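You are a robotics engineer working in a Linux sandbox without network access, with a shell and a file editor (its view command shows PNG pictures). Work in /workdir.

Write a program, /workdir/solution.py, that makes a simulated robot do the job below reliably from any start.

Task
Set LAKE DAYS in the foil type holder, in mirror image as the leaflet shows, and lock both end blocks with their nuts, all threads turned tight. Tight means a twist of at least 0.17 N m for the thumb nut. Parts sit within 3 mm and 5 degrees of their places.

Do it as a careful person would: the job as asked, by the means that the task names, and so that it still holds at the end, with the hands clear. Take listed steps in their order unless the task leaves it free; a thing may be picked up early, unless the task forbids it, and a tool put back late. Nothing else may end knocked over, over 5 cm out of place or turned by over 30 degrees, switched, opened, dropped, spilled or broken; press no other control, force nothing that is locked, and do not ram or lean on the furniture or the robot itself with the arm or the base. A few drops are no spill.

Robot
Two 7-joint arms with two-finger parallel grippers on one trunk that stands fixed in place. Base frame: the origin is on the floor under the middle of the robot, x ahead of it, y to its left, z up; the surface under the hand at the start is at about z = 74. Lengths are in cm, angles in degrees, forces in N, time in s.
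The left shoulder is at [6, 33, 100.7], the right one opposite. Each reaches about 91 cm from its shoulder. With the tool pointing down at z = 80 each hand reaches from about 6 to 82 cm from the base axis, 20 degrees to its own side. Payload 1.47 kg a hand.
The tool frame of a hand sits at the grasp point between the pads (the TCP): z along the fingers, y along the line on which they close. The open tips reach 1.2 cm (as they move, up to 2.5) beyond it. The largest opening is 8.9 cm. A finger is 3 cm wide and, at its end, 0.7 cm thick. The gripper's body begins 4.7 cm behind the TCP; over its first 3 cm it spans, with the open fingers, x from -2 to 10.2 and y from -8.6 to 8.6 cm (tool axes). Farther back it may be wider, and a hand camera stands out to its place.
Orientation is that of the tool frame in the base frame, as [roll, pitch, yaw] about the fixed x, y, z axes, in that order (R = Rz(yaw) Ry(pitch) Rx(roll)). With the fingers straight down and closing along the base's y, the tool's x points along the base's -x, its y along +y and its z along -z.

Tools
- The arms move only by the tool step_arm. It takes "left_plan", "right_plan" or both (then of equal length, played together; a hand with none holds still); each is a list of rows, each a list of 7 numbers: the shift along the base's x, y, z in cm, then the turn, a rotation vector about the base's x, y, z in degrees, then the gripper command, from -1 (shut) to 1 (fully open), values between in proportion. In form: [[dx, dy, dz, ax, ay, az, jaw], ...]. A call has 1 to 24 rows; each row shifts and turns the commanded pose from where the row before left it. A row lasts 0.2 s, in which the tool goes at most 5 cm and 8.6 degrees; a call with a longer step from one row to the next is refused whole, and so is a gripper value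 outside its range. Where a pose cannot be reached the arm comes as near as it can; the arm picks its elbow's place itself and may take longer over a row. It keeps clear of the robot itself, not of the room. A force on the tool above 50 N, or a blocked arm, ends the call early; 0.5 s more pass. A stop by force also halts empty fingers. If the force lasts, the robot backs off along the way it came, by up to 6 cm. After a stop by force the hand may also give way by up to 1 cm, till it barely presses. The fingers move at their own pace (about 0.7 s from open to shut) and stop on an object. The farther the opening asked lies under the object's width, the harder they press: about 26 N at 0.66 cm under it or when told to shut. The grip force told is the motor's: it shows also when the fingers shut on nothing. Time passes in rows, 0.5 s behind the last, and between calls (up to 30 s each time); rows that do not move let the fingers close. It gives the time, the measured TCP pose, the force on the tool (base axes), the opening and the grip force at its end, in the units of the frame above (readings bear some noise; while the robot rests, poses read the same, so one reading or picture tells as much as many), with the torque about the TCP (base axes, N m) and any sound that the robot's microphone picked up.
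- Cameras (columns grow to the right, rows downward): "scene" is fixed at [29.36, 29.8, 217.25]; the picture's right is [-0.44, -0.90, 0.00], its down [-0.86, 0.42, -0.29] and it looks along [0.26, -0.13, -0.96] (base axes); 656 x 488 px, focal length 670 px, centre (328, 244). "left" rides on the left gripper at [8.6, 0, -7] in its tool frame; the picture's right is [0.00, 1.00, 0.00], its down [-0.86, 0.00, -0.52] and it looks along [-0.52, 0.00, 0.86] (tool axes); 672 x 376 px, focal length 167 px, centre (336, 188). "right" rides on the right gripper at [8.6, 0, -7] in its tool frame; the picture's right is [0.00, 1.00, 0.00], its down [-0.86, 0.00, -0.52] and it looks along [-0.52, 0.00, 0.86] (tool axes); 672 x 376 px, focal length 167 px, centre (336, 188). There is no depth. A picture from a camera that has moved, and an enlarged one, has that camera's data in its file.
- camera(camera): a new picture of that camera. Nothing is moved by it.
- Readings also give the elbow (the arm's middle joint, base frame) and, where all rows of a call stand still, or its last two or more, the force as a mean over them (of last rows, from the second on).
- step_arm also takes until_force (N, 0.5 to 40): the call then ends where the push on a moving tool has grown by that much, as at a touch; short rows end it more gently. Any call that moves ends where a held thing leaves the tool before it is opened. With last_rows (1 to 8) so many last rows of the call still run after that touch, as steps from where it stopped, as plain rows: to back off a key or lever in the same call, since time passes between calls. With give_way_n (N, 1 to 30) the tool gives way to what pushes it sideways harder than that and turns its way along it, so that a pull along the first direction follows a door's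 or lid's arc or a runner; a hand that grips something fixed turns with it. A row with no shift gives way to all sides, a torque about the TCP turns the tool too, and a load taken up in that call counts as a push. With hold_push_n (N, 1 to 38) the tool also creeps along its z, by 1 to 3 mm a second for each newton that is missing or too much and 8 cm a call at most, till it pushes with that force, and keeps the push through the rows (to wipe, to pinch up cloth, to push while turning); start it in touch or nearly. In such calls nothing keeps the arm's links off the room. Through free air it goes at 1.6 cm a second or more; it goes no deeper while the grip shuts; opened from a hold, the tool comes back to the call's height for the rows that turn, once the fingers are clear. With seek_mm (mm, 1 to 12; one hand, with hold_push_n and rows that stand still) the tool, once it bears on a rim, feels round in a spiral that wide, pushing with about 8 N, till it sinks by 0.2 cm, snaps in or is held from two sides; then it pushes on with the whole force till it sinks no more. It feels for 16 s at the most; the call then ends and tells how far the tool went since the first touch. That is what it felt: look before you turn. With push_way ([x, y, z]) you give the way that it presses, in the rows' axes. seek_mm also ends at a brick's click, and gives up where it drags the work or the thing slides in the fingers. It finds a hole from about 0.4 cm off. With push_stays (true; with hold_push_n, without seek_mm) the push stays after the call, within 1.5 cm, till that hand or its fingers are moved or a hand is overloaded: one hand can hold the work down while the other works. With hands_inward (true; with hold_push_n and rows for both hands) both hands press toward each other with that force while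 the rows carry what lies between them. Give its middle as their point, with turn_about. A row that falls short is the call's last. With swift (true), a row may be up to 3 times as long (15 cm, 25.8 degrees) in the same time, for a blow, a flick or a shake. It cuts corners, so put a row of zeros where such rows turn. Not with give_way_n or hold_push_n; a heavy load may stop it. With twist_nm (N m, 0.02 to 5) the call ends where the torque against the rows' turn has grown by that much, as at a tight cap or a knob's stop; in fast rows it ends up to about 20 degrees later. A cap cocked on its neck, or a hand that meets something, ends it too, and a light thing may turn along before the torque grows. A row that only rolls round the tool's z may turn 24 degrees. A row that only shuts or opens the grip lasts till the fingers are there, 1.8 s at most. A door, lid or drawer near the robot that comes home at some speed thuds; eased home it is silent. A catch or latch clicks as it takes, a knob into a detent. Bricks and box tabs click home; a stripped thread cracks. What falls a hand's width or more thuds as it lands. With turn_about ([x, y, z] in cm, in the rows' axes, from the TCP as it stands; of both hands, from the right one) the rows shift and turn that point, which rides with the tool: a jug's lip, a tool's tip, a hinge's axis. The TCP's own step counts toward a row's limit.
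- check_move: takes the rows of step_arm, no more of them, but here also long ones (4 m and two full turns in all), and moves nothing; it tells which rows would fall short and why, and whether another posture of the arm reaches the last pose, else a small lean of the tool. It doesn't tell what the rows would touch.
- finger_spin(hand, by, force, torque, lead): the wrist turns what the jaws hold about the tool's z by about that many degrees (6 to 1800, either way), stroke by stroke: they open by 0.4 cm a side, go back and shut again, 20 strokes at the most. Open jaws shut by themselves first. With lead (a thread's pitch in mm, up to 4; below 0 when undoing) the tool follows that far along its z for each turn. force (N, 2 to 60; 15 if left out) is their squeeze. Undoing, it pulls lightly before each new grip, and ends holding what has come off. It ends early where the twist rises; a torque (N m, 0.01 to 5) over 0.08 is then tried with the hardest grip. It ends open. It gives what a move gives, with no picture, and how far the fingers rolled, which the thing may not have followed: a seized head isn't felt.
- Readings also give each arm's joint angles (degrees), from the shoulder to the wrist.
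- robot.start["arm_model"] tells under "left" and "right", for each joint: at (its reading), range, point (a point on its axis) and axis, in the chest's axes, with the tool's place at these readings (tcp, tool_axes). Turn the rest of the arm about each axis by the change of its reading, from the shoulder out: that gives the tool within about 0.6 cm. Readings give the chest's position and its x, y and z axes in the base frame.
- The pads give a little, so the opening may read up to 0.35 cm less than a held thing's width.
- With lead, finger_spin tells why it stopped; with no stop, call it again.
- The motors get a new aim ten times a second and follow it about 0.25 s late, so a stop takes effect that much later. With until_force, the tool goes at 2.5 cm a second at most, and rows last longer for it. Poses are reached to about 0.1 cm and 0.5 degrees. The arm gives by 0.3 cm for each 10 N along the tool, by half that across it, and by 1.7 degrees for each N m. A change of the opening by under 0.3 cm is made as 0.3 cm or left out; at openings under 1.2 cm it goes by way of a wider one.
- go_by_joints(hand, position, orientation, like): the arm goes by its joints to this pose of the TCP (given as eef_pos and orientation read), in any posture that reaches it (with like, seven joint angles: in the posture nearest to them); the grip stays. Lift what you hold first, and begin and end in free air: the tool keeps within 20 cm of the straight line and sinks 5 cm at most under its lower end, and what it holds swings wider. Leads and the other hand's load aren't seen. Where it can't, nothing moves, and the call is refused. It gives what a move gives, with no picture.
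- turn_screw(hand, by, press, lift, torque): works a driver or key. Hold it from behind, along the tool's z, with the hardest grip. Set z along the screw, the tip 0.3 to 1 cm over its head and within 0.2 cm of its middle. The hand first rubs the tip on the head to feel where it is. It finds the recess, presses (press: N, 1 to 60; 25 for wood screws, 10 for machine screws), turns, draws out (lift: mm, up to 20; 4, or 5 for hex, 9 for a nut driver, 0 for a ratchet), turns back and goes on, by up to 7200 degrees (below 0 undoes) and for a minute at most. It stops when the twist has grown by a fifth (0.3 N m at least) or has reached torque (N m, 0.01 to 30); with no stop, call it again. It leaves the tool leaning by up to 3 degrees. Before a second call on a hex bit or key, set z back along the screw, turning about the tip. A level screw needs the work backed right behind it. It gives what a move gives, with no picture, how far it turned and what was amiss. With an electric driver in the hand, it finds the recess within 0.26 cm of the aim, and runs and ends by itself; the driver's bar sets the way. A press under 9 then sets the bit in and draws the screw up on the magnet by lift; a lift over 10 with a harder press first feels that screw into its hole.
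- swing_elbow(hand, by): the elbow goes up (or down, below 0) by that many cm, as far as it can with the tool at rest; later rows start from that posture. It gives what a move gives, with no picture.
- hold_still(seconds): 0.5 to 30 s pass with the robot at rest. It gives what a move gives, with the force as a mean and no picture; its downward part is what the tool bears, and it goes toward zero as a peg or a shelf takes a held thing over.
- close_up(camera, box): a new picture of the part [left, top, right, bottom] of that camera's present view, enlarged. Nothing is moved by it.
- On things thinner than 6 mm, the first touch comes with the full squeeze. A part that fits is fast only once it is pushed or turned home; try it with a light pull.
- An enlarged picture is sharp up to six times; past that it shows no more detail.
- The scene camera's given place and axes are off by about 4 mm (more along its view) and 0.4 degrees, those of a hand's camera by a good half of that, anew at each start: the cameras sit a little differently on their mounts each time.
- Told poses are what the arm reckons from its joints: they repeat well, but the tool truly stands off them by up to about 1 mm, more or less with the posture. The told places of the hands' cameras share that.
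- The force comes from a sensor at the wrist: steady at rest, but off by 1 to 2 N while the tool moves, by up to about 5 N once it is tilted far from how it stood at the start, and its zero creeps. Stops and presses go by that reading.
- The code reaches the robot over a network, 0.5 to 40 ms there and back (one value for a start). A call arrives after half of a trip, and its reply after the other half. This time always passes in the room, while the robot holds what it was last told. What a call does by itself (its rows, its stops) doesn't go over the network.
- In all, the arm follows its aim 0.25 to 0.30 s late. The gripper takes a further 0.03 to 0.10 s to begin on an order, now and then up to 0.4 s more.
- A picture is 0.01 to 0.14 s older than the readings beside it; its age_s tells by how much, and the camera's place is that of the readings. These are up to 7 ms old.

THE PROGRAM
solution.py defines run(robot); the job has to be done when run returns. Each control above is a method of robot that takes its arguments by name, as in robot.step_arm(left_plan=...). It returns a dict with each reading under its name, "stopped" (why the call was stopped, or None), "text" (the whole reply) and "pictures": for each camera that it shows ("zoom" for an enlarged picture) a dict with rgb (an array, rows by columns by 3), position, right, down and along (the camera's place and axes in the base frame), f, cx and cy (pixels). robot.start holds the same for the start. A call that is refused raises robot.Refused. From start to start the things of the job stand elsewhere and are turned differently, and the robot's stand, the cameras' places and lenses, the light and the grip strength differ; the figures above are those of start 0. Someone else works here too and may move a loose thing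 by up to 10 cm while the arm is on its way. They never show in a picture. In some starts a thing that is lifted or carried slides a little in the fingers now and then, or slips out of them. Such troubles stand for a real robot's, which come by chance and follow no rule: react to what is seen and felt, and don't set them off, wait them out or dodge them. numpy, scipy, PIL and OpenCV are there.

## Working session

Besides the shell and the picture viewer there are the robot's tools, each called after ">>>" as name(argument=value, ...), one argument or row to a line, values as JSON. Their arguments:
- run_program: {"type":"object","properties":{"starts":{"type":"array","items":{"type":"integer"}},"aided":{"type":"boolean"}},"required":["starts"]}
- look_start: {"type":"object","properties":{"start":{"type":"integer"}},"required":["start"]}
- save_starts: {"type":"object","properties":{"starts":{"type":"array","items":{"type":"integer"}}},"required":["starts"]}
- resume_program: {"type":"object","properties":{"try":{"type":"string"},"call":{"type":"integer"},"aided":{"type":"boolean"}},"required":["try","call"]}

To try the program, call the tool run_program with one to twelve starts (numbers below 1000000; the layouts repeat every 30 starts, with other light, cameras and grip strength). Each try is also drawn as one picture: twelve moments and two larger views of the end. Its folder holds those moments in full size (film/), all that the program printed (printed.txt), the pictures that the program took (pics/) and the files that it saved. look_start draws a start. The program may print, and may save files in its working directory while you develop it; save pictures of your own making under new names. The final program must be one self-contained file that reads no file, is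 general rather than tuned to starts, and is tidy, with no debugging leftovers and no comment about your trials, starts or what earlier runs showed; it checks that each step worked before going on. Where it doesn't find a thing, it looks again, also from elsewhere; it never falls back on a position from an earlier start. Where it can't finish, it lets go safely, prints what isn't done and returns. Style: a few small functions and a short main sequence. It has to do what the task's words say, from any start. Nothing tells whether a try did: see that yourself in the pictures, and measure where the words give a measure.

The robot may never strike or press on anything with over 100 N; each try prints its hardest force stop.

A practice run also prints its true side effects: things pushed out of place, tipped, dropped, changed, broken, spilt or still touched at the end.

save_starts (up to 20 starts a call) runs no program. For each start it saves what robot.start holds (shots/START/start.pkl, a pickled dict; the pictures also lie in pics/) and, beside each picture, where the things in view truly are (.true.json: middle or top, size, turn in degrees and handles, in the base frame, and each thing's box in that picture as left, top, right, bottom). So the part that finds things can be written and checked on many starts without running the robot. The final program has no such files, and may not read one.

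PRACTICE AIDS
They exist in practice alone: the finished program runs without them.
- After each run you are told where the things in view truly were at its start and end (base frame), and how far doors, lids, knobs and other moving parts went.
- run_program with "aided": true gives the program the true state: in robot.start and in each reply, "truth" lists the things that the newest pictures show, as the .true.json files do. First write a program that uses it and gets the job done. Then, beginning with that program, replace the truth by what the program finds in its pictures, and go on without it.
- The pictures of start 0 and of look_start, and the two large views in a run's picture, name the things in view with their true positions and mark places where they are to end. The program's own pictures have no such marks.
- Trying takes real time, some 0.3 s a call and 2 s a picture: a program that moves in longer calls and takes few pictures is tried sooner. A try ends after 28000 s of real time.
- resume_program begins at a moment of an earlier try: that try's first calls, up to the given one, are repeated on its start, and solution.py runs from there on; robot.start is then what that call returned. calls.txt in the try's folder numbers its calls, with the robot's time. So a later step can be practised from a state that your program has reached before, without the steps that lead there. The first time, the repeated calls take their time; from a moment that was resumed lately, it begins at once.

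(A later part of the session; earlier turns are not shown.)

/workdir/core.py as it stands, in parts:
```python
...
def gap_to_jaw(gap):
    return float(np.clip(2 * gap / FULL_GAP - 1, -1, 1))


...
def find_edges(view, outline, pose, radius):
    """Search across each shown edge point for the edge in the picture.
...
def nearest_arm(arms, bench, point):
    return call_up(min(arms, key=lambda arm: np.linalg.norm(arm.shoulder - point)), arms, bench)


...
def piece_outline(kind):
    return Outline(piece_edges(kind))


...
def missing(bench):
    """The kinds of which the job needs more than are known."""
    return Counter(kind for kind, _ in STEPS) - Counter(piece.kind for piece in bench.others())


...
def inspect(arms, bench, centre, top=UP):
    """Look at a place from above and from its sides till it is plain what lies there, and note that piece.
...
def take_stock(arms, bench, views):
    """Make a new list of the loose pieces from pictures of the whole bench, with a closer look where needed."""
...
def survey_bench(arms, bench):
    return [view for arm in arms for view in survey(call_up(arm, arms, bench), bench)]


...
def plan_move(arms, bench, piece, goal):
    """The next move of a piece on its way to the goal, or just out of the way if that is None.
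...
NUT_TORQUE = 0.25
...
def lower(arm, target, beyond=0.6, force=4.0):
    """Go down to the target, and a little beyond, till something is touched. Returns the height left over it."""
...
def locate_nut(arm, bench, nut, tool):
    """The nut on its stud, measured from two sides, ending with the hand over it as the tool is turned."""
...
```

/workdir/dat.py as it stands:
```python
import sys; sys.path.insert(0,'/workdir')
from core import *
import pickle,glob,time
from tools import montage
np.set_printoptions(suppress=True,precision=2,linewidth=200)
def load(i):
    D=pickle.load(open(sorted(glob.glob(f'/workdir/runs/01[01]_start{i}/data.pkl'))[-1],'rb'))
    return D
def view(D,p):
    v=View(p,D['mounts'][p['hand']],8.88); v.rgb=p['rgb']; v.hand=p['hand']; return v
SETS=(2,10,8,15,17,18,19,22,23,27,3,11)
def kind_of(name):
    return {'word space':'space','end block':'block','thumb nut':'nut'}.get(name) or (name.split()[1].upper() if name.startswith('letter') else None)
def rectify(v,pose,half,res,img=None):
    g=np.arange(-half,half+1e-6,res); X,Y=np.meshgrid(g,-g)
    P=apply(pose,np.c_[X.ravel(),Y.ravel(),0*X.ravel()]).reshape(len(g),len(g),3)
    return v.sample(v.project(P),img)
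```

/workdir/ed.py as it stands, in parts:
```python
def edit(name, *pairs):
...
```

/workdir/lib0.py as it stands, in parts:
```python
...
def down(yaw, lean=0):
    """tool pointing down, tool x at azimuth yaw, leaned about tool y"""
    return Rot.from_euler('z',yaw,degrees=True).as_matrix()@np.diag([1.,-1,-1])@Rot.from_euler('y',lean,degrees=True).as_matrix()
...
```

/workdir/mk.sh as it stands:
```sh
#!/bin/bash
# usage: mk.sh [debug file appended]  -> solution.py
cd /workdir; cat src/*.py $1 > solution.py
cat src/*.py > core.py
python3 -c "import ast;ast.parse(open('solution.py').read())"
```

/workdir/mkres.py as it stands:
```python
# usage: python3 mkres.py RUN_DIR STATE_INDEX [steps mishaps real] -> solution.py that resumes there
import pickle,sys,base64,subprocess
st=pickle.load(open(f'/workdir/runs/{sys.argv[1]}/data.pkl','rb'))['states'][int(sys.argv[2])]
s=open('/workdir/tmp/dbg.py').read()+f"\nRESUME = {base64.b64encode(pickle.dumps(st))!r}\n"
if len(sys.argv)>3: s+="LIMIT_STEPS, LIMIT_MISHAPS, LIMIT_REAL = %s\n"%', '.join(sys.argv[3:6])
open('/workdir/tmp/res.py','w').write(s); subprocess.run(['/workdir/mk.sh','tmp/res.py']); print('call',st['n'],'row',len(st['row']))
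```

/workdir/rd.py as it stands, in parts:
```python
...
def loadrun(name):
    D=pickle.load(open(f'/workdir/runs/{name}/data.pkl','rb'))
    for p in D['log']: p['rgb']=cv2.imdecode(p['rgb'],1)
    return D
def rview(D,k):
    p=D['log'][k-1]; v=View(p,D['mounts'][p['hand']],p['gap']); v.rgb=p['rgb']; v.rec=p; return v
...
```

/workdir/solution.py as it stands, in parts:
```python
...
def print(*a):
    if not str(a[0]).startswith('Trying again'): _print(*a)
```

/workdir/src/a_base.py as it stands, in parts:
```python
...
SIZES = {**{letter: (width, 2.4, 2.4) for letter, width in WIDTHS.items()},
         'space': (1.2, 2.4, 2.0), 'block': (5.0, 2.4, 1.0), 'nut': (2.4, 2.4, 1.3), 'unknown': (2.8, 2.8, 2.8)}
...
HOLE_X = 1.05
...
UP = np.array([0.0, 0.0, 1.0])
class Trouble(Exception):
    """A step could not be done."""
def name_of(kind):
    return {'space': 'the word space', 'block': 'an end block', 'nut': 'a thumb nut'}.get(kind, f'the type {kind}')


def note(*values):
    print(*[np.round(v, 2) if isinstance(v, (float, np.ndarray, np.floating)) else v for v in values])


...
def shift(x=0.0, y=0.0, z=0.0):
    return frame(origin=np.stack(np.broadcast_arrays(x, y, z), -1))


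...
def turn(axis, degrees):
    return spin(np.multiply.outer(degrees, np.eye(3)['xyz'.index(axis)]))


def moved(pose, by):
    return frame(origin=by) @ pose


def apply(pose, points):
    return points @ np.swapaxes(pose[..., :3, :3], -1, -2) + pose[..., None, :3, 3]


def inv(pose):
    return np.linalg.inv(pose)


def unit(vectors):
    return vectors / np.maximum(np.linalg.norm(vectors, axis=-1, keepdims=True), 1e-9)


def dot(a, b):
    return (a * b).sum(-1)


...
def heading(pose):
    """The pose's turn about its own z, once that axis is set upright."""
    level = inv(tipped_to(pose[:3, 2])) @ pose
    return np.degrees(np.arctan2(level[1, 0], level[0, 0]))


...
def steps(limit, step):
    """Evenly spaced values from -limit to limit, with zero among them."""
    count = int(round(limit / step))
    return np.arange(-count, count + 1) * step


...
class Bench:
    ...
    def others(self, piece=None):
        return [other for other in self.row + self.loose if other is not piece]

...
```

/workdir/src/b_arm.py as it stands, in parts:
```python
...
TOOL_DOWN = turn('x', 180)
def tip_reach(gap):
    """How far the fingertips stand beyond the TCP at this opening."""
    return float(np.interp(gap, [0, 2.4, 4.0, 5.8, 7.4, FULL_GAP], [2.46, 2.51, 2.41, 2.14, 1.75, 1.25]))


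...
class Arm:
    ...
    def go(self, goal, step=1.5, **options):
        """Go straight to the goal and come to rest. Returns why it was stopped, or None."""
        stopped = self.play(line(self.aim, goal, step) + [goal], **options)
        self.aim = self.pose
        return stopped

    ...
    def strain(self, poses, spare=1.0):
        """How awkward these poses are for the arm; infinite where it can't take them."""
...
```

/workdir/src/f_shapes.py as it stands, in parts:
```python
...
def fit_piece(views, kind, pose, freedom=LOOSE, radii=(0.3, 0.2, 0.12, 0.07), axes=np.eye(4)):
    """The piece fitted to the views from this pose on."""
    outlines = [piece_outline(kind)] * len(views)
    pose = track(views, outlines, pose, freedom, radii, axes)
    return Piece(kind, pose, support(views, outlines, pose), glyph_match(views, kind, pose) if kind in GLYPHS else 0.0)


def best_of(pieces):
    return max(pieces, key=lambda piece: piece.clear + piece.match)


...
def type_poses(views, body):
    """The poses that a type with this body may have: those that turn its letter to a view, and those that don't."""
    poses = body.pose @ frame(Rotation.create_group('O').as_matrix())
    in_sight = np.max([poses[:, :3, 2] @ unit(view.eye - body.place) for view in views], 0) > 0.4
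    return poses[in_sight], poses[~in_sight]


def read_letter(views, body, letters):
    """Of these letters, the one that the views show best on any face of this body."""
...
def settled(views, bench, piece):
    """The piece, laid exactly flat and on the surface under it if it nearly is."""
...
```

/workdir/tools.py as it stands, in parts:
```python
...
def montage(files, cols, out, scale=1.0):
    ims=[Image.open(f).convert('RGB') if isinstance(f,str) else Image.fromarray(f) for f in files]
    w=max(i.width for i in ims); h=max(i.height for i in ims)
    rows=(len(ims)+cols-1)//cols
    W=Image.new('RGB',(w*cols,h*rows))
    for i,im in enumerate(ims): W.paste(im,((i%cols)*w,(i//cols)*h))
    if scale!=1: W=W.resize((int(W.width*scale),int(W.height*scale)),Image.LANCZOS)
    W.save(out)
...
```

```bash
cd /workdir && cat > tmp/exp_twist.py <<'EOF'


def run(robot):
    np.set_printoptions(suppress=True, precision=3, linewidth=200)
    side = 'right'
    def show(tag, r):
        print(tag, r['clock'], r[side + '_eef_pos'], r[side + '_orientation'], 'F', r[side + '_ft_force'], 'T', r[side + '_torque'], r[side + '_finger_gap'], r[side + '_finger_force'], r['stopped'])
    def step(rows, **kw):
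        return robot.step_arm(right_plan=rows, **kw)
    op = gap_to_jaw(3.4)
    show('start', robot.start)
    show('back', step([[0, 0, 0, 0, 0, 20, op]] * 8 + [[0] * 6 + [op]] * 2))
    show('shut', step([[0, 0, 0, 0, 0, 0, -1]] * 3))
    for k in range(10):
        r = step([[0, 0, 0, 0, 0, -2, -1]] * 3 + [[0] * 6 + [-1]] * 2, twist_nm=0.25)
        show(f'turn{k}', r)
        if r['stopped']: print(r['text'][-400:])
        if abs(r[side + '_torque'][2]) > 0.26: break
    show('open', step([[0, 0, 0, 0, 0, 0, op]] * 3))
EOF
cat core.py tmp/exp_twist.py > solution.py
```

```text
(no output)
```

>>> resume_program(
  try="019_start42",
  call=106,
)

```text
start 42: the program ran to its end; ended at 458 s after 13 calls; force stops 0; side effects: none; picture: runs/020_start42/film.png
truly, at the start (base frame, cm): letter l type middle [52.9, 0.7, 76.4], turned -52.0 degrees; letter a type middle [53.5, -8.9, 76.4], turned 83.0 degrees; letter k type middle [69.8, 21.8, 76.4], turned 39.0 degrees; letter e type middle [73.9, -27.5, 76.4], turned -178.0 degrees; word space middle [77.8, -32.1, 76.2], turned -34.0 degrees; letter d type middle [47.1, 14.8, 75.2], turned -82.0 degrees; letter a type middle [57.7, 21.7, 76.8], turned 107.0 degrees; letter y type middle [49.1, -16.4, 76.4], turned 124.0 degrees; letter s type middle [75.0, -42.5, 76.4], turned -109.0 degrees; end block middle [72.5, -33.4, 76.5], turned -90.0 degrees; end block middle [72.5, 32.6, 76.5], turned -90.0 degrees; thumb nut middle [74.1, -20.6, 75.8], turned -80.0 degrees; thumb nut middle [40.9, 19.8, 74.6], turned -10.0 degrees; letter n type middle [55.8, 26.0, 76.8], turned -90.0 degrees; type holder middle [65.2, -1.5, 77.0], turned -90.0 degrees; letter f type middle [62.2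, 20.2, 76.8], turned -90.0 degrees
truly, at the end (base frame, cm): letter l type middle [52.9, 0.7, 76.4], turned -52.0 degrees; letter a type middle [53.5, -8.9, 76.4], turned 83.0 degrees; letter k type middle [69.8, 21.8, 76.4], turned 39.0 degrees; letter e type middle [73.9, -27.5, 76.4], turned -178.0 degrees; word space middle [77.8, -32.1, 76.2], turned -34.0 degrees; letter d type middle [47.1, 14.8, 75.2], turned -82.0 degrees; letter a type middle [57.7, 21.7, 76.8], turned 107.0 degrees; letter y type middle [49.1, -16.4, 76.4], turned 124.0 degrees; letter s type middle [75.0, -42.5, 76.4], turned -109.0 degrees; end block middle [60.0, -12.9, 77.3], turned -90.0 degrees; end block middle [72.5, 32.6, 76.5], turned -90.0 degrees; thumb nut middle [60.0, -14.0, 78.4], turned -98.0 degrees; thumb nut middle [40.9, 19.8, 74.6], turned -10.0 degrees; type holder middle [65.1, -1.5, 77.0], turned -90.0 degrees; blue job board middle [75.5, -1.5, 75.0], turned -90.0 degrees; letter r type middle [55.8, -34.8, 76.8], turned -90.0 degrees
start 435.1 [59.91, -13.96, 80.5] [-180.0, 0.0, -169.3] F [0.0, 0.6, -0.2] T [-0.07, 0.02, 0.0] 3.53 0.2 None
back 437.7 [59.92, -14.01, 80.46] [179.8, -0.5, -9.2] F [0.2, 0.5, -0.1] T [-0.05, 0.04, 0.0] 3.53 0.0 None
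shut 439.0 [60.03, -13.92, 80.52] [180.0, -0.4, -9.2] F [2.6, 1.7, -0.2] T [-0.09, 0.01, 0.02] 2.41 20.9 None
turn0 440.6 [59.89, -13.91, 80.5] [-179.8, -0.6, -15.2] F [0.2, 1.2, 0.0] T [-0.07, 0.03, 0.04] 2.35 21.4 None
turn1 442.2 [59.94, -13.92, 80.49] [-179.8, -0.5, -21.2] F [1.0, 1.1, -0.3] T [-0.03, 0.02, -0.12] 2.32 20.4 None
turn2 444.5 [59.91, -13.9, 80.5] [-179.9, -0.4, -27.0] F [0.2, 3.3, -0.2] T [0.03, -0.06, 0.14] 2.27 21.0 None
turn3 446.5 [59.92, -13.9, 80.49] [-179.8, -0.3, -32.9] F [1.4, 3.3, -0.3] T [-0.07, 0.04, 0.17] 2.35 21.0 None
turn4 448.1 [59.93, -13.91, 80.49] [-179.9, -0.3, -39.2] F [3.1, 3.3, -0.1] T [-0.05, 0.01, 0.15] 2.41 21.2 None
turn5 449.6 [59.92, -13.88, 80.48] [180.0, -0.3, -45.1] F [1.5, 4.2, -0.2] T [-0.05, 0.04, 0.09] 2.41 20.5 None
turn6 451.2 [59.93, -13.92, 80.49] [-179.6, -0.2, -51.0] F [2.7, 3.5, -0.2] T [-0.01, 0.03, 0.02] 2.35 21.0 None
turn7 452.8 [60.0, -13.98, 80.51] [-179.7, -0.3, -57.6] F [1.1, 1.2, -0.3] T [-0.12, 0.03, -0.04] 2.32 21.1 None
turn8 454.7 [59.93, -13.9, 80.5] [-179.9, -0.5, -62.9] F [2.8, 2.8, -0.3] T [-0.06, 0.13, 0.13] 2.27 21.1 None
turn9 456.7 [59.94, -13.92, 80.5] [-179.8, -0.1, -68.9] F [2.2, 3.0, -0.3] T [-0.04, 0.05, 0.16] 2.35 20.6 None
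open 458.1 [59.93, -13.96, 80.51] [-179.8, -0.1, -69.4] F [0.2, 0.6, -0.2] T [-0.07, 0.03, 0.0] 3.36 0.0 None
```

```bash
cd /workdir && cat > tmp/exp_twist.py <<'EOF'


def run(robot):
    np.set_printoptions(suppress=True, precision=3, linewidth=200)
    side = 'right'
    def show(tag, r):
        print(tag, r['clock'], r[side + '_eef_pos'], r[side + '_orientation'], 'F', r[side + '_ft_force'], 'T', r[side + '_torque'], r[side + '_finger_gap'], r.get('fingers rolled'), r.get('strokes'), r['stopped'])
    show('start', robot.start)
    for k in range(3):
        r = robot.finger_spin(hand=side, by=360, lead=1.0, torque=0.25, force=45)
        show('spin', r)
    print(r['text'][-300:])
EOF
cat core.py tmp/exp_twist.py > solution.py
```

```text
(no output)
```

>>> resume_program(
  try="019_start42",
  call=106,
)

```text
start 42: the program ran to its end; ended at 525 s after 3 calls; force stops 0; side effects: none; picture: runs/021_start42/film.png
truly, at the start (base frame, cm): letter l type middle [52.9, 0.7, 76.4], turned -52.0 degrees; letter a type middle [53.5, -8.9, 76.4], turned 83.0 degrees; letter k type middle [69.8, 21.8, 76.4], turned 39.0 degrees; letter e type middle [73.9, -27.5, 76.4], turned -178.0 degrees; word space middle [77.8, -32.1, 76.2], turned -34.0 degrees; letter d type middle [47.1, 14.8, 75.2], turned -82.0 degrees; letter a type middle [57.7, 21.7, 76.8], turned 107.0 degrees; letter y type middle [49.1, -16.4, 76.4], turned 124.0 degrees; letter s type middle [75.0, -42.5, 76.4], turned -109.0 degrees; end block middle [72.5, -33.4, 76.5], turned -90.0 degrees; end block middle [72.5, 32.6, 76.5], turned -90.0 degrees; thumb nut middle [74.1, -20.6, 75.8], turned -80.0 degrees; thumb nut middle [40.9, 19.8, 74.6], turned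 -10.0 degrees; letter n type middle [55.8, 26.0, 76.8], turned -90.0 degrees; type holder middle [65.2, -1.5, 77.0], turned -90.0 degrees; letter f type middle [62.2, 20.2, 76.8], turned -90.0 degrees
truly, at the end (base frame, cm): letter l type middle [52.9, 0.7, 76.4], turned -52.0 degrees; letter a type middle [53.5, -8.9, 76.4], turned 83.0 degrees; letter k type middle [69.8, 21.8, 76.4], turned 39.0 degrees; letter e type middle [73.9, -27.5, 76.4], turned -178.0 degrees; word space middle [77.8, -32.1, 76.2], turned -34.0 degrees; letter d type middle [47.1, 14.8, 75.2], turned -82.0 degrees; letter a type middle [57.7, 21.7, 76.8], turned 107.0 degrees; letter y type middle [49.1, -16.4, 76.4], turned 124.0 degrees; letter s type middle [75.0, -42.5, 76.4], turned -109.0 degrees; end block middle [60.0, -12.9, 77.3], turned -90.0 degrees; end block middle [72.5, 32.6, 76.5], turned -90.0 degrees; thumb nut middle [60.0, -14.0, 78.4], turned -99.0 degrees; thumb nut middle [40.9, 19.8, 74.6], turned -10.0 degrees; type holder middle [65.2, -1.5, 77.0], turned -90.0 degrees; blue job board middle [75.5, -1.5, 75.0], turned -90.0 degrees; letter r type middle [55.8, -34.8, 76.8], turned -90.0 degrees
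start 435.1 [59.91, -13.96, 80.5] [-180.0, 0.0, -169.3] F [0.0, 0.6, -0.2] T [-0.07, 0.02, 0.0] 3.53 900.0 6 None
spin 473.4 [60.05, -13.85, 80.48] [179.7, 0.2, -170.4] F [0.2, 0.4, -0.1] T [-0.05, 0.05, 0.0] 3.53 360.0 4 None
spin 493.7 [60.08, -13.92, 80.44] [-179.8, -0.2, 6.7] F [0.2, 0.5, 0.0] T [-0.06, 0.05, 0.0] 3.53 1.0 2 the twist at the wrist rose to the torque asked for
spin 525.0 [59.96, -14.0, 80.36] [180.0, 0.4, -101.1] F [0.5, 0.5, -0.1] T [-0.06, 0.09, 0.01] 3.53 335.0 4 the twist at the wrist rose to the torque asked for
0
right_joint angles: [33.5, 31.9, -16.1, 103.0, 12.1, 46.7, 112.5]
right_elbow: [23.29, -23.32, 122.92]
chest position: [0.01, -0.01, 100.69]
chest axes: [[1.0, 0.0, 0.0], [0.0, 1.0, 0.0], [0.0, 0.0, 1.0]]
fingers rolled: 335.0
strokes: 4
stopped: the twist at the wrist rose to the torque asked for
```

```bash
cd /workdir && cat rd.py && cat > tmp/t_ph.py <<'EOF'
import sys; sys.path.insert(0,'/workdir')
from rd import *
D=loadrun('019_start42')
st=D['states'][4]
ims=[]
for ks,s in (((95,96),4),((121,122),5),((147,148),6)):
    st=D['states'][s]
    kind,pose=[(k,np.array(p)) for k,p in st['loose']][-1]
    vs=[rview(D,k) for k in ks]
    for v in vs:
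        idx,px,n,cl=find_edges(v,piece_outline(kind),pose,0.06)
        im=v.rgb.copy()
        for p,c in zip(px,cl): cv2.circle(im,(int(p[0]),int(p[1])),1,(int(255*(1-c)),int(255*c),0),-1)
        print(kind,len(cl),np.round(np.percentile(cl,[10,25,50,75,90]),2) if len(cl) else None)
        ims.append(im)
montage(ims,2,'/workdir/tmp/m.png',1.0)
EOF
python3 tmp/t_ph.py
```

```text
from dat import *
def loadrun(name):
    D=pickle.load(open(f'/workdir/runs/{name}/data.pkl','rb'))
    for p in D['log']: p['rgb']=cv2.imdecode(p['rgb'],1)
    return D
def rview(D,k):
    p=D['log'][k-1]; v=View(p,D['mounts'][p['hand']],p['gap']); v.rgb=p['rgb']; v.rec=p; return v
def rbench(D,k):
    h,row,loose=D['log'][k-1]['bench']; b=Bench(h); b.row=[Piece(*x) for x in row]; b.loose=[Piece(*x) for x in loose]; return b
def overlay(v,items,img=None):
    im=(v.rgb if img is None else img).copy()
    for outline,pose,col in items:
        idx,px,n=edge_probes(v,outline,pose)
        for x,y in px: cv2.circle(im,(int(round(x*8)),int(round(y*8))),8,col,-1,cv2.LINE_AA,3)
    return im
nut 32 [0.11 0.16 0.67 0.83 0.84]
nut 32 [0.   0.76 0.89 0.89 0.9 ]
nut 32 [0.12 0.34 0.7  0.83 0.85]
nut 32 [0.   0.88 0.88 0.89 0.9 ]
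nut 32 [0.11 0.27 0.77 0.83 0.84]
nut 32 [0.32 0.44 0.88 0.9  0.9 ]
```

View /workdir/tmp/m.png

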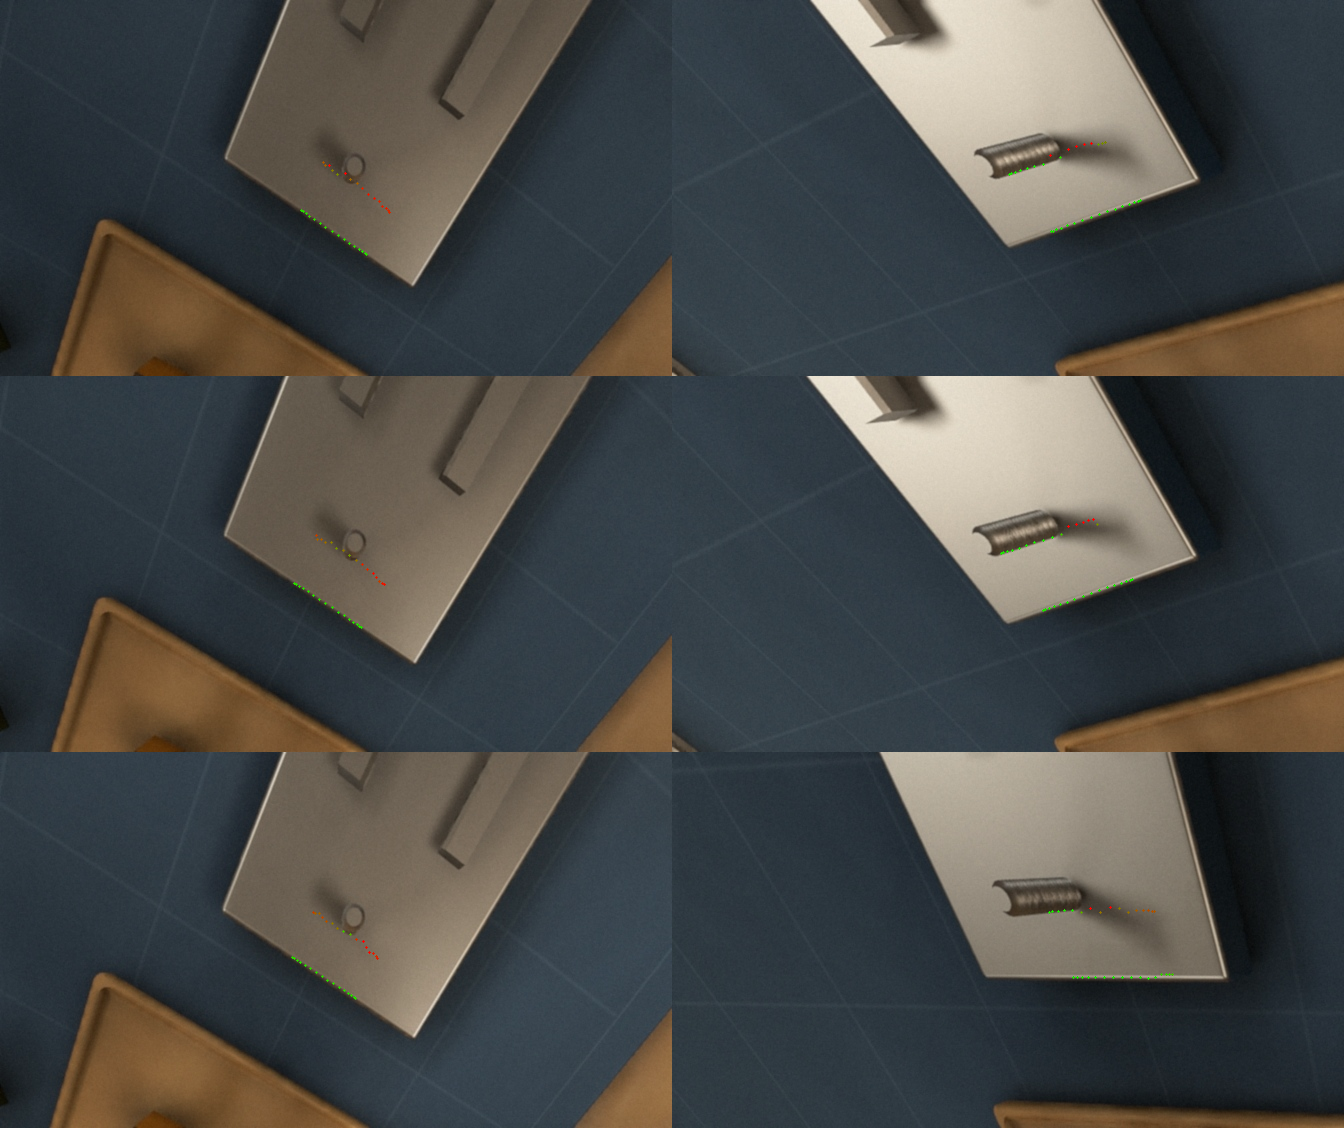

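```bash
cd /workdir && cat ed.py; sed -n 1,45p runs/019_start30/log.txt | cut -c1-200
```

```text
def edit(name, *pairs):
    p=f'/workdir/src/{name}.py'; s=open(p).read()
    for old,new in pairs:
        if isinstance(old,tuple):
            a=s.index(old[0]); b=s.index(old[1],a) if old[1] else len(s)
            s=s[:a]+new+s[b:]
        else:
            assert s.count(old)==1,(name,old,s.count(old))
            s=s.replace(old,new)
    open(p,'w').write(s)
[74s c48 p26]   inspect [-34.8   12.46  -0.5 ] 2 block 0.72 0.0 [0. 0. 1.]
[88s c53 p28]   inspect [31.39 12.31 -0.5 ] 2 block 0.74 0.0 [-0.  0.  1.]
[110s c61 p31]   inspect [-44.94   7.47  -1.7 ] 3 L 0.74 0.84 [ 1.  0. -0.]
[124s c66 p33]   inspect [15.83 -6.55 -0.5 ] 2 nut 0.74 0.0 [-0.  0.  1.]
[139s c71 p35]   inspect [-41.17  17.13  -0.5 ] 2 nut 0.78 0.0 [-0. -0.  1.]
[151s c76 p37]   inspect [ 18.26 -14.18  -1.7 ] 2 space 0.75 0.0 [-0.  0.  1.]
[159s c80 p39]   inspect [11.96 -6.72 -0.5 ] 2 unknown 0.32 0.0 [-1.    0.01 -0.01]
[159s c80 p39] HOLDER [64.97  8.53 76.8 ] -89.97
[159s c80 p39] STOCK Y:0.69 D:0.65 S:0.73 R:0.78 A:0.65 E:0.70 A:0.74 K:0.72 N:0.76 F:0.66 block:0.72 block:0.74 L:0.74 nut:0.74 nut:0.78 space:0.75 {}
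[159s c80 p39] STATE 0
[159s c80 p39] MOVE block right False [31.91 12.52 -0.22] 7.5 7.5 159.4
[168s c82 p40]   again block [0.02 0.02 0.  ] 0.15 0.82 0.0
[172s c83 p40]   grasp [ 0.03  0.   -0.03] [-0.4  0.1 -0.4] False
[172s c84 p40]   grip 5.0 4.29 [-0.4  0.  -0.4]
[172s c84 p40] TROUBLE the fingers did not shut squarely on an end block
[183s c91 p43] row [ 0.06 -0.05  0.  ]
[227s c126 p65]   inspect [31.2   7.72 -0.5 ] 2 block 0.57 0.0 [-0. -0.  1.]
[227s c126 p65] STATE 1
[227s c126 p65] MOVE block right False [31.7   7.72 -1.1 ] 0.0 0.0 227.0
[236s c128 p66]   again block [-0.03  0.02  0.  ] 0.44 0.86 0.0
[239s c129 p66]   grasp [ 0.06  0.03 -0.09] [ 0.  -0.2 -0.1] False
[240s c130 p66]   grip 5.0 4.99 [-0.1 -0.4  0. ]
[248s c133 p66]   lower [ 0.04 -0.04 -0.06] [ 0.   0.  -0.1] 4.99 True
[261s c140 p68]   inspect [  8.52 -22.97  -2.3 ] 2 block 0.79 0.0 [-0. -0.  1.]
[261s c140 p68] STATE 2
[261s c140 p68] MOVE block left True [  8.61 -23.02  -2.3 ] 0.0 0.0 260.9
[267s c142 p69]   again block [-0.02 -0.02  0.  ] 0.17 0.85 0.0
[270s c143 p69]   grasp [-0.02 -0.02  0.02] [ 0.6 -0.2  0.3] False
[271s c144 p69]   grip 2.4 2.4 [ 0.4 -0.1  0.4]
[276s c147 p70]   hold block [-0.06  0.03  0.1 ] -0.24 far 0.11 aside 0.04 0.76 0.0 2.4
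[276s c148 p71]   holder [ 0.1  -0.01] -0.03 0.77
[281s c151 p71]   lower [-0.07  0.06 -0.03] [0.5 0.1 0.9] 2.4 True
[288s c157 p74] row [ 0.08 -0.04  0.  ] block:-0.05(0.62)
[288s c157 p74] STATE 3
[288s c157 p74] MOVE nut right True [15.75 -6.41 -0.95] 0.0 0.0 254.6
[296s c160 p75]   again nut [-0.05 -0.03  0.  ] 0.03 0.79 0.0
[299s c161 p75]   grasp [-0.05  0.01 -0.04] [-0.3  0.   0.1] False
[300s c162 p75]   grip 2.4 2.32 [-0.2  0.   0.1]
[304s c164 p75]    STOP step_arm stopped in row 12 (right hand): the held thing left the tool; the commanded pose is now the measured one
[304s c164 p75] TROUBLE the right hand was stopped on its way: stopped in row 12 (right hand): the held thing left the tool; the commanded pose is now the measured one
[315s c171 p78] row [ 0.06 -0.07  0.  ] block:-0.03(0.64)
[358s c206 p100]   inspect [12.17 -6.6  -0.5 ] 2 nut 0.81 0.0 [-0.  0.  1.]
[358s c206 p100] STATE 4
[358s c206 p100] MOVE nut right True [12.24 -6.44 -0.95] 0.0 0.0 357.5
[364s c208 p101]   again nut [-0.08  0.03  0.  ] 0.03 0.78 0.0
```

```bash
cd /workdir && grep -h "inspect" runs/01[4789]_start*/log.txt | awk '{$1=$2=$3=""; print}' | grep -E "nut|unknown" | sed 's/\[[^]]*\]//' | sort -k3,3 -k4,4n | cut -c1-80 | awk '{k=$2" "$3; a[k]=a[k]" "$4} END{for(k in a) print k":"a[k]}' | sort; grep -h "inspect" runs/01[4789]_start*/log.txt | grep nut | grep -v -E " -?1\. *\]$" | cut -c1-120
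```

```text
2 ('nut',: np.float64(0.49), np.float64(0.53), np.float64(0.63), np.float64(0.67), np.float64(0.68), np.float64(0.72), np.float64(0.73), np.float64(0.73), np.float64(0.74), np.float64(0.75), np.float64(0.76), np.float64(0.76), np.float64(0.76), np.float64(0.76), np.float64(0.77), np.float64(0.78), np.float64(0.79), np.float64(0.79), np.float64(0.79), np.float64(0.8), np.float64(0.8), np.float64(0.8), np.float64(0.82), np.float64(0.82), np.float64(0.83), np.float64(0.83), np.float64(0.84),
2 ('unknown',: np.float64(0.27), np.float64(0.37),
2 nut: 0.55 0.61 0.63 0.63 0.64 0.65 0.65 0.66 0.66 0.66 0.68 0.68 0.69 0.69 0.69 0.69 0.7 0.7 0.71 0.71 0.71 0.73 0.73 0.74 0.74 0.75 0.75 0.75 0.76 0.76 0.76 0.76 0.76 0.77 0.77 0.77 0.77 0.78 0.78 0.78 0.78 0.78 0.78 0.79 0.79 0.79 0.79 0.79 0.79 0.8 0.8 0.8 0.8 0.8 0.8 0.81 0.81 0.81 0.82 0.82 0.83 0.83 0.83
2 unknown: 0.31 0.32 0.33 0.43
3 ('unknown',: np.float64(0.36), np.float64(0.4),
3 unknown: 0.38 0.42
4 unknown: 0.4 0.41 0.41 0.44 0.45 0.45
5 ('unknown',: np.float64(0.4),
5 unknown: 0.43 0.46
6 ('unknown',: np.float64(0.4), np.float64(0.43), np.float64(0.47), np.float64(0.65), np.float64(0.67), np.float64(0.71), np.float64(0.76), np.float64(0.78), np.float64(0.79),
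6 unknown: 0.48 0.77
[129s c69 p35]   inspect [-41.21  17.39  -0.5 ] 2 ('nut', np.float64(0.78), 0.0, array([-0., -0.,  1.]))
[142s c74 p37]   inspect [15.94 -6.53 -0.5 ] 2 ('nut', np.float64(0.53), 0.0, array([ 0., -0.,  1.]))
[1144s c553 p207]   inspect [ 20.48 -22.96  -2.12] 2 ('nut', np.float64(0.49), 0.0, array([-0., -0.,  1.]))
[119s c69 p36]   inspect [ 1.08 -9.75 -0.5 ] 2 ('nut', np.float64(0.79), 0.0, array([0., 0., 1.]))
[131s c74 p38]   inspect [-15.81 -12.7   -1.7 ] 2 ('nut', np.float64(0.67), 0.0, array([-1., -0.,  0.]))
[816s c393 p149]   inspect [ -1.34 -18.11  -1.86] 2 ('nut', np.float64(0.73), 0.0, array([-0.,  0.,  1.]))
[150s c70 p37]   inspect [-32.4    8.14  -0.5 ] 2 ('nut', np.float64(0.79), 0.0, array([-0., -0.,  1.]))
[181s c84 p43]   inspect [  4.2  -10.15  -0.5 ] 2 ('nut', np.float64(0.79), 0.0, array([-0.,  0.,  1.]))
[105s c59 p30]   inspect [-26.76  16.43  -0.5 ] 2 ('nut', np.float64(0.8), 0.0, array([-0.,  0.,  1.]))
[119s c64 p32]   inspect [31.   17.43 -0.5 ] 2 ('nut', np.float64(0.76), 0.0, array([-0., -0.,  1.]))
[123s c69 p36]   inspect [17.49 15.32 -0.5 ] 2 ('nut', np.float64(0.76), 0.0, array([0., 0., 1.]))
[135s c74 p38]   inspect [-30.23 -10.61  -0.5 ] 2 ('nut', np.float64(0.63), 0.0, array([-0.,  0.,  1.]))
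[116s c64 p32]   inspect [28.21  7.73 -0.5 ] 2 ('nut', np.float64(0.76), 0.0, array([ 0., -0.,  1.]))
[138s c73 p36]   inspect [-43.76  -0.43  -1.7 ] 2 ('nut', np.float64(0.68), 0.0, array([ 0.01, -0.6 ,  0.8 ]))
[178s c104 p55]   inspect [-24.1  -10.41  -0.5 ] 2 ('nut', np.float64(0.74), 0.0, array([-0., -0.,  1.]))
[197s c113 p59]   inspect [ 26.11 -11.68  -1.7 ] 2 ('nut', np.float64(0.72), 0.0, array([ 0.7 , -0.  ,  0.71]))
[273s c149 p69]   inspect [-18.44 -17.93  -2.24] 2 ('nut', np.float64(0.77), 0.0, array([-0., -0.,  1.]))
[152s c67 p34]   inspect [41.19 11.66 -0.5 ] 2 ('nut', np.float64(0.8), 0.0, array([ 0., -0.,  1.]))
[174s c76 p38]   inspect [-12.6 -10.7  -0.5] 2 ('nut', np.float64(0.84), 0.0, array([0., 0., 1.]))
[300s c149 p70]   inspect [15.73 -0.42 -0.5 ] 2 ('nut', np.float64(0.83), 0.0, array([-0., -0.,  1.]))
[95s c57 p30]   inspect [38.81 -5.52 -0.5 ] 2 ('nut', np.float64(0.83), 0.0, array([-0.,  0.,  1.]))
[112s c65 p34]   inspect [-5.47 17.22 -0.5 ] 2 ('nut', np.float64(0.76), 0.0, array([0., 0., 1.]))
[770s c360 p137]   inspect [  5.68 -18.11  -2.2 ] 2 ('nut', np.float64(0.82), 0.0, array([-0.,  0.,  1.]))
[137s c70 p35]   inspect [ 10.26 -19.44  -1.7 ] 2 ('nut', np.float64(0.75), 0.0, array([0., 0., 1.]))
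[151s c75 p37]   inspect [-41.56   7.2   -0.5 ] 2 ('nut', np.float64(0.8), 0.0, array([-0.,  0.,  1.]))
[92s c56 p30]   inspect [-41.27  12.1   -0.5 ] 2 ('nut', np.float64(0.82), 0.0, array([-0.,  0.,  1.]))
[113s c65 p34]   inspect [ 14.37 -11.75  -1.7 ] 2 ('nut', np.float64(0.73), 0.0, array([ 0.69, -0.03,  0.72]))
[485s c224 p30]   inspect [-11.43 -20.98  -1.6 ] 2 nut 0.66 0.0 [-0. -1.  0.]
[549s c290 p135]   inspect [ -3.48 -22.97  -1.6 ] 2 nut 0.64 0.0 [-1.    0.    0.01]
[125s c70 p36]   inspect [-15.97 -12.58  -1.7 ] 2 nut 0.69 0.0 [-1. -0. -0.]
[564s c199 p96]   inspect [-13.51  -0.2    1.1 ] 2 nut 0.63 0.0 [-0.   -1.    0.03]
[642s c249 p122]   inspect [-13.52  -0.22   1.1 ] 2 nut 0.66 0.0 [ 0.    1.   -0.03]
[716s c297 p148]   inspect [-13.51  -0.2    1.1 ] 2 nut 0.61 0.0 [-0.   -1.    0.05]
[1560s c657 p280]   inspect [-28.51   5.4   -0.1 ] 2 nut 0.69 0.0 [0.2  0.01 0.98]
```

```bash
cd /workdir && cp -r src tmp/src_019 && cat > tmp/e1.py <<'EOF'
import sys; sys.path.insert(0,'/workdir')
from ed import edit
edit('f_shapes',
 ("""        if body.clear > max(0.6, 0.06 + max(other.clear for other in bodies if other.kind != body.kind)):
            return""", """        shows_face = body.kind != 'nut' or any(abs(dot(unit(view.eye - body.place), body.pose[:3, 2])) > 0.35 for view in views)
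        if shows_face and body.clear > max(0.6, 0.06 + max(other.clear for other in bodies if other.kind != body.kind)):
            return"""),
 (("def guess_letter", "def recognise"), '''def guess_letter(views, bench, body, letters):
    """One of these types that fits the body: by a faint letter, or with its letter out of sight. Else the body."""
    if not letters:
        return body
    piece = read_letter(views, body, letters)
    if piece.match < 0.6:
        _, hidden = type_poses(views, body)
        piece = best_of([body] * (not len(hidden)) + [fit_piece(views, letter, pose) for letter in letters for pose in hidden])
    return settled(views, bench, piece) if piece.kind in letters and piece.clear > 0.55 else body


'''))
edit('g_stock',
 ("types, right_face = [], 8.87", "types, right_face = [], 8.85"),
 ("right_face -= width + 0.03", "right_face -= width + 0.036"),
 (("def covers(", "def inspect"), '''def outside_by(piece, point):
    """How far the point lies outside the piece's box."""
    beyond = abs(apply(inv(piece.pose), point[None])[0]) - np.array(SIZES[piece.kind]) / 2
    return np.inf if piece.kind == 'unknown' else np.linalg.norm(beyond.clip(0))


def covers(piece, point):
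    return outside_by(piece, np.r_[point[:2], piece.place[2]]) < 0.6


'''),
 ("if piece.clear < 0.52 or any(covers(other, piece.place) for other in bench.others()):", "if piece.clear < 0.52 or any(outside_by(other, piece.place) < 0.4 for other in bench.others()):"))
edit('i_act',
 (("def tighten", "def let_go"), '''def spin_down(arm, tool, drop, calls):
    """Turn the nut between the fingers till it is tight, following it down by no more than the drop. Returns the stop."""
    for call in range(calls):
        upright = turn('z', heading(arm.aim @ TOOL_DOWN)) @ TOOL_DOWN
        if lower(arm, moved(upright, tool[:3, 3] - min(0.2 * call, drop) * UP), beyond=0.0) > 0.3:
            raise Trouble('the fingers met something on their way down to the thumb nut')
        arm.call('finger_spin', by=720, lead=1.0, torque=NUT_TORQUE)
        note('  spin', arm.reading['stopped'], arm.pose[:3, 3] - tool[:3, 3], arm.force, arm.gap, arm.reading['fingers rolled'])
        if arm.reading['stopped']:
            break
    return arm.reading['stopped'] or ''


def tighten(arms, bench, nut, goal):
    """Turn the nut that sits on its stud down onto the end block, till it is tight.

    A nut that has slid down without being turned and then spins freely is upside down.
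    """
    arm = nearest_arm(arms, bench, nut.place)
    gripping = shift(z=tip_reach(SIZES['nut'][0]) - 0.35)
    tools = moved(gripping @ turn('z', steps(180, 10)) @ TOOL_DOWN, nut.place)
    tool = tools[arm.strain(tools, 0.0).argmin()]
    seat = (bench.holder @ goal)[2, 3]
    place = locate_nut(arm, bench, nut, tool)
    was_down = place[2] < seat + 0.3
    stop = spin_down(arm, moved(tool, place - nut.place), max(place[2] - seat, 0), 3 if was_down else 8)
    arm.go(moved(arm.aim, 3.0 * UP), 1.0)
    nut.pose = moved(nut.pose, locate_nut(arm, bench, nut, tool) - nut.place)
    if was_down and not stop:
        nut.pose = nut.pose @ turn('x', 180)
        raise Trouble('the thumb nut does not bite this way up')
    if nut.place[2] > seat + 0.3 or 'torque asked' not in stop:
        raise Trouble('the thumb nut is not tight on its end block')
    return arm


'''))
edit('z_main',
 ("""    arm, grasp, piece.pose, end, is_goal = plan_move(arms, bench, piece, None if goal is None else bench.holder @ goal)
""", """    plan = plan_move(arms, bench, piece, None if goal is None else bench.holder @ goal)
    if not plan:
        bench.loose.remove(piece)
        raise Trouble(f'no grasp is free for {name_of(piece.kind)}')
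    arm, grasp, piece.pose, end, is_goal = plan
"""),
 ('''    """After a mishap, find out anew where everything is."""''', '''    """After a mishap, find out anew where everything is; what is lost may lie on the pieces that are set."""'''),
 ("""    take_stock(arms, bench, survey_bench(arms, bench))
""", """    take_stock(arms, bench, survey_bench(arms, bench))
    for piece in bench.row[:-3:-1]:
        if missing(bench):
            inspect(arms, bench, apply(piece.pose, np.array([(HOLE_X * (piece.kind == 'block'), 0, 0)]))[0] + 1.5 * UP)
"""))
edit('h_plan',
 ("""        raise Trouble(f'no grasp is free for {name_of(piece.kind)}')
""", """        return None
"""),
 ("""    Returns the arm, the tool's pose in the piece's frame, the piece's pose before and after, and whether that is the goal.
""", """    Returns the arm, the tool's pose in the piece's frame, the piece's pose before and after, and whether that is the
    goal; or None if no grasp is free.
"""))
EOF
python3 tmp/e1.py; grep -n "def find_body" -A14 src/f_shapes.py
```

```text
191:def find_body(views, bench, centre, kind, may_lean=False):
192-    """The best fit of this kind's body to the views' edges near the centre."""
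193-    floor = bench.height(centre + grid((-1, 1), (-1, 1), [0]))
194-    heights = np.arange(floor.min() + 0.6, max(floor.max(), centre[2] - 1.1) + 1.5, 0.25) - centre[2]
195-    reach = 1.6 if kind == 'block' else 0.8
196-    outlines = [Outline(body_edges(kind) + (knurl_edges() if kind == 'nut' else []), spacing=0.3)] * len(views)
197-    starts = search_edges(views, outlines, moved(lying_ways(kind, may_lean), centre),
198-                          grid(steps(reach, 0.2), steps(reach, 0.2), heights), 0.13)
199-    outlines = [Outline(body_edges(kind))] * len(views)
200-    poses = [track(views, outlines, start, LOOSE) for start in starts[:3]]
201-    return best_of(Piece(kind, pose, support(views, outlines, pose)) for pose in poses)
202-
203-
204-def lies_flat(piece):
205-    upright = abs(piece.pose[2, :3])
```

```bash
cd /workdir && python3 mkres.py 019_start42 3 3 4 1200
```

```text
call 150 row 1
```

>>> resume_program(
  try="019_start42",
  call=150,
)

```text
start 42: the program ran to its end; ended at 965 s after 134 calls; force stops 0; side effects: none; picture: runs/022_start42/film.png
truly, at the start (base frame, cm): letter l type middle [52.9, 0.7, 76.4], turned -52.0 degrees; letter a type middle [53.5, -8.9, 76.4], turned 83.0 degrees; letter k type middle [69.8, 21.8, 76.4], turned 39.0 degrees; letter e type middle [73.9, -27.5, 76.4], turned -178.0 degrees; word space middle [77.8, -32.1, 76.2], turned -34.0 degrees; letter d type middle [47.1, 14.8, 75.2], turned -82.0 degrees; letter a type middle [57.7, 21.7, 76.8], turned 107.0 degrees; letter y type middle [49.1, -16.4, 76.4], turned 124.0 degrees; letter s type middle [75.0, -42.5, 76.4], turned -109.0 degrees; end block middle [72.5, -33.4, 76.5], turned -90.0 degrees; end block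 middle [72.5, 32.6, 76.5], turned -90.0 degrees; thumb nut middle [74.1, -20.6, 75.8], turned -80.0 degrees; thumb nut middle [40.9, 19.8, 74.6], turned -10.0 degrees; letter n type middle [55.8, 26.0, 76.8], turned -90.0 degrees; type holder middle [65.2, -1.5, 77.0], turned -90.0 degrees; letter f type middle [62.2, 20.2, 76.8], turned -90.0 degrees
truly, at the end (base frame, cm): letter l type middle [59.9, -9.6, 78.0], turned -90.0 degrees; letter a type middle [53.5, -8.9, 76.4], turned 83.0 degrees; letter k type middle [69.8, 21.8, 76.4], turned 39.0 degrees; letter e type middle [73.9, -27.5, 76.4], turned -178.0 degrees; word space middle [77.8, -32.1, 76.2], turned -34.0 degrees; letter d type middle [47.1, 14.8, 75.2], turned -82.0 degrees; letter a type middle [57.7, 21.7, 76.8], turned 107.0 degrees; letter y type middle [49.1, -16.4, 76.4], turned 124.0 degrees; letter s type middle [75.0, -42.5, 76.4], turned -109.0 degrees; end block middle [60.0, -12.9, 77.3], turned -90.0 degrees; end block middle [72.5, 32.6, 76.5], turned -90.0 degrees; thumb nut middle [59.9, -14.0, 78.4], turned -101.0 degrees; thumb nut middle [40.9, 19.8, 74.6], turned -10.0 degrees; letter r type middle [55.8, -34.8, 76.8], turned -90.0 degrees; letter n type middle [55.8, 26.0, 76.8], turned -90.0 degrees
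1 mishaps
set 3 sim 965 real 818 pics 61
```

```bash
cd /workdir && cat runs/022_start42/log.txt | cut -c1-200
```

```text
[0s c150 p0] HOLDER [59.9  -1.46 76.8 ] -90.05
[0s c150 p0] STOCK nut:0.00 block:0.00 A:0.00 L:0.00 nut:0.00 E:0.00 Y:0.00 space:0.00 S:0.00 R:0.00 A:0.00 K:0.00 D:0.00 N:0.00 F:0.00 {}
[0s c150 p0] STATE 0
[0s c150 p0] MOVE nut right False [12.51  0.06  1.74] 60.0 30.0 484.7
[493s c152 p1]   again nut [0.05 0.   0.  ] 0.02 0.73 0.0
[496s c153 p1]   grasp [ 0.01 -0.03 -0.04] [ 0.9  0.9 -0.2] False
[498s c154 p1]   grip 2.4 2.41 [0.6 0.9 0.1]
[499s c155 p1]    STOP step_arm stopped in row 4 (right hand): the held thing left the tool; the commanded pose is now the measured one
[499s c155 p1] TROUBLE a thumb nut is not in the fingers as it should be
[506s c161 p4] row [0.14 0.09 0.04] block:-0.00(0.59)
[572s c203 p28]   inspect [-13.7   -0.25   1.1 ] 4 unknown 0.4 0.0 [0.01 1.   0.02]
[612s c211 p32]   inspect [-5.28 -9.33 -0.5 ] 4 unknown 0.44 0.0 [-0.96  0.27 -0.04]
[649s c220 p36]   inspect [33.72 12.97 -0.5 ] 4 unknown 0.37 0.0 [-0.73 -0.68 -0.06]
[680s c228 p40]   inspect [30.41 13.05 -0.5 ] 4 unknown 0.35 0.0 [-1.    0.01  0.03]
[710s c236 p44]   inspect [33.73 11.8  -0.5 ] 4 unknown 0.39 0.0 [0.13 0.01 0.99]
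[730s c240 p46]   inspect [12.45  0.    2.  ] 2 nut 0.69 0.0 [0. 0. 1.]
[730s c240 p46] STATE 1
[742s c245 p48]   nut [12.51  0.03  1.75] 0.66
[745s c246 p48]   lower [ 0.01 -0.01  0.02] [0.5 0.7 0.3] 3.16 False
[808s c247 p48]   spin None [-0.02  0.05 -0.15] [0.4 0.7 0. ] 3.56 720.0
[809s c248 p48]   lower [-0.02  0.06 -0.07] [0.4 0.8 0.1] 3.16 False
[871s c249 p48]   spin None [-0.18 -0.06 -0.24] [ 0.4  0.5 -0.1] 3.56 720.0
[872s c250 p48]   lower [ 0.02 -0.01  0.  ] [0.3 0.5 0.2] 3.16 False
[917s c251 p48]    STOP finger_spin the twist at the wrist rose to the torque asked for
[917s c251 p48]   spin the twist at the wrist rose to the torque asked for [ 0.    0.04 -0.13] [0.3 0.6 0. ] 3.64 280.0
[924s c256 p50]   nut [12.51  0.02  1.79] 0.66
[927s c260 p53] row [ 0.08 -0.06 -0.01] block:-0.03(0.66) nut:-0.01(0.72)
[927s c260 p53] STATE 2
[927s c260 p53] MOVE L left True [-2.11 -7.12 -0.4 ] 0.0 0.0 630.5
[936s c263 p54]   again L [0.07 0.14 0.  ] 0.67 0.72 0.93
[939s c264 p54]   grasp [ 0.03  0.03 -0.01] [-0.1  0.6  0.8] False
[941s c265 p54]   grip 2.4 2.41 [0.  0.5 0.6]
[945s c268 p55]   hold L [-0.16  0.02  0.21] 1.19 far 0.27 aside 0.02 0.74 0.77 2.41
[945s c269 p56]   holder [0.03 0.01] -0.11 0.72
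[950s c272 p56]   lower [ 0.06 -0.05 -0.  ] [-0.4  0.7  1.4] 2.41 True
[950s c273 p57]   hold L [-0.03 -0.    0.05] 0.57 far 0.06 aside 0.01 0.66 0.8 2.41
[950s c274 p58]   holder [0.03 0.03] -0.08 0.7
[950s c274 p58]   slide [-0.36  0.03 -0.01] 0.35 [-0.4  0.7  1.4]
[954s c277 p58]   slid -0.06 [-0.1  1.8  0.6]
[961s c283 p61] row [0.08 0.03 0.  ] block:-0.00(0.88) nut:-0.02(0.64) L:+0.04(0.99)
```

```bash
cd /workdir && cat > tmp/exp_twist.py <<'EOF'


def run(robot):
    np.set_printoptions(suppress=True, precision=3, linewidth=200)
    side = 'right'
    def show(tag, r):
        print(tag, r['clock'], r[side + '_eef_pos'], r[side + '_orientation'], r[side + '_finger_gap'], r.get('fingers rolled'), r.get('strokes'), r['stopped'])
    show('start', robot.start)
    for t in (0.19, 0.19, 0.19, 0.21, 0.21, 0.21, 0.23, 0.23):
        r = robot.finger_spin(hand=side, by=360, lead=0.2, torque=t)
        show(f'spin {t}', r)
EOF
cat core.py tmp/exp_twist.py > solution.py
```

```text
(no output)
```

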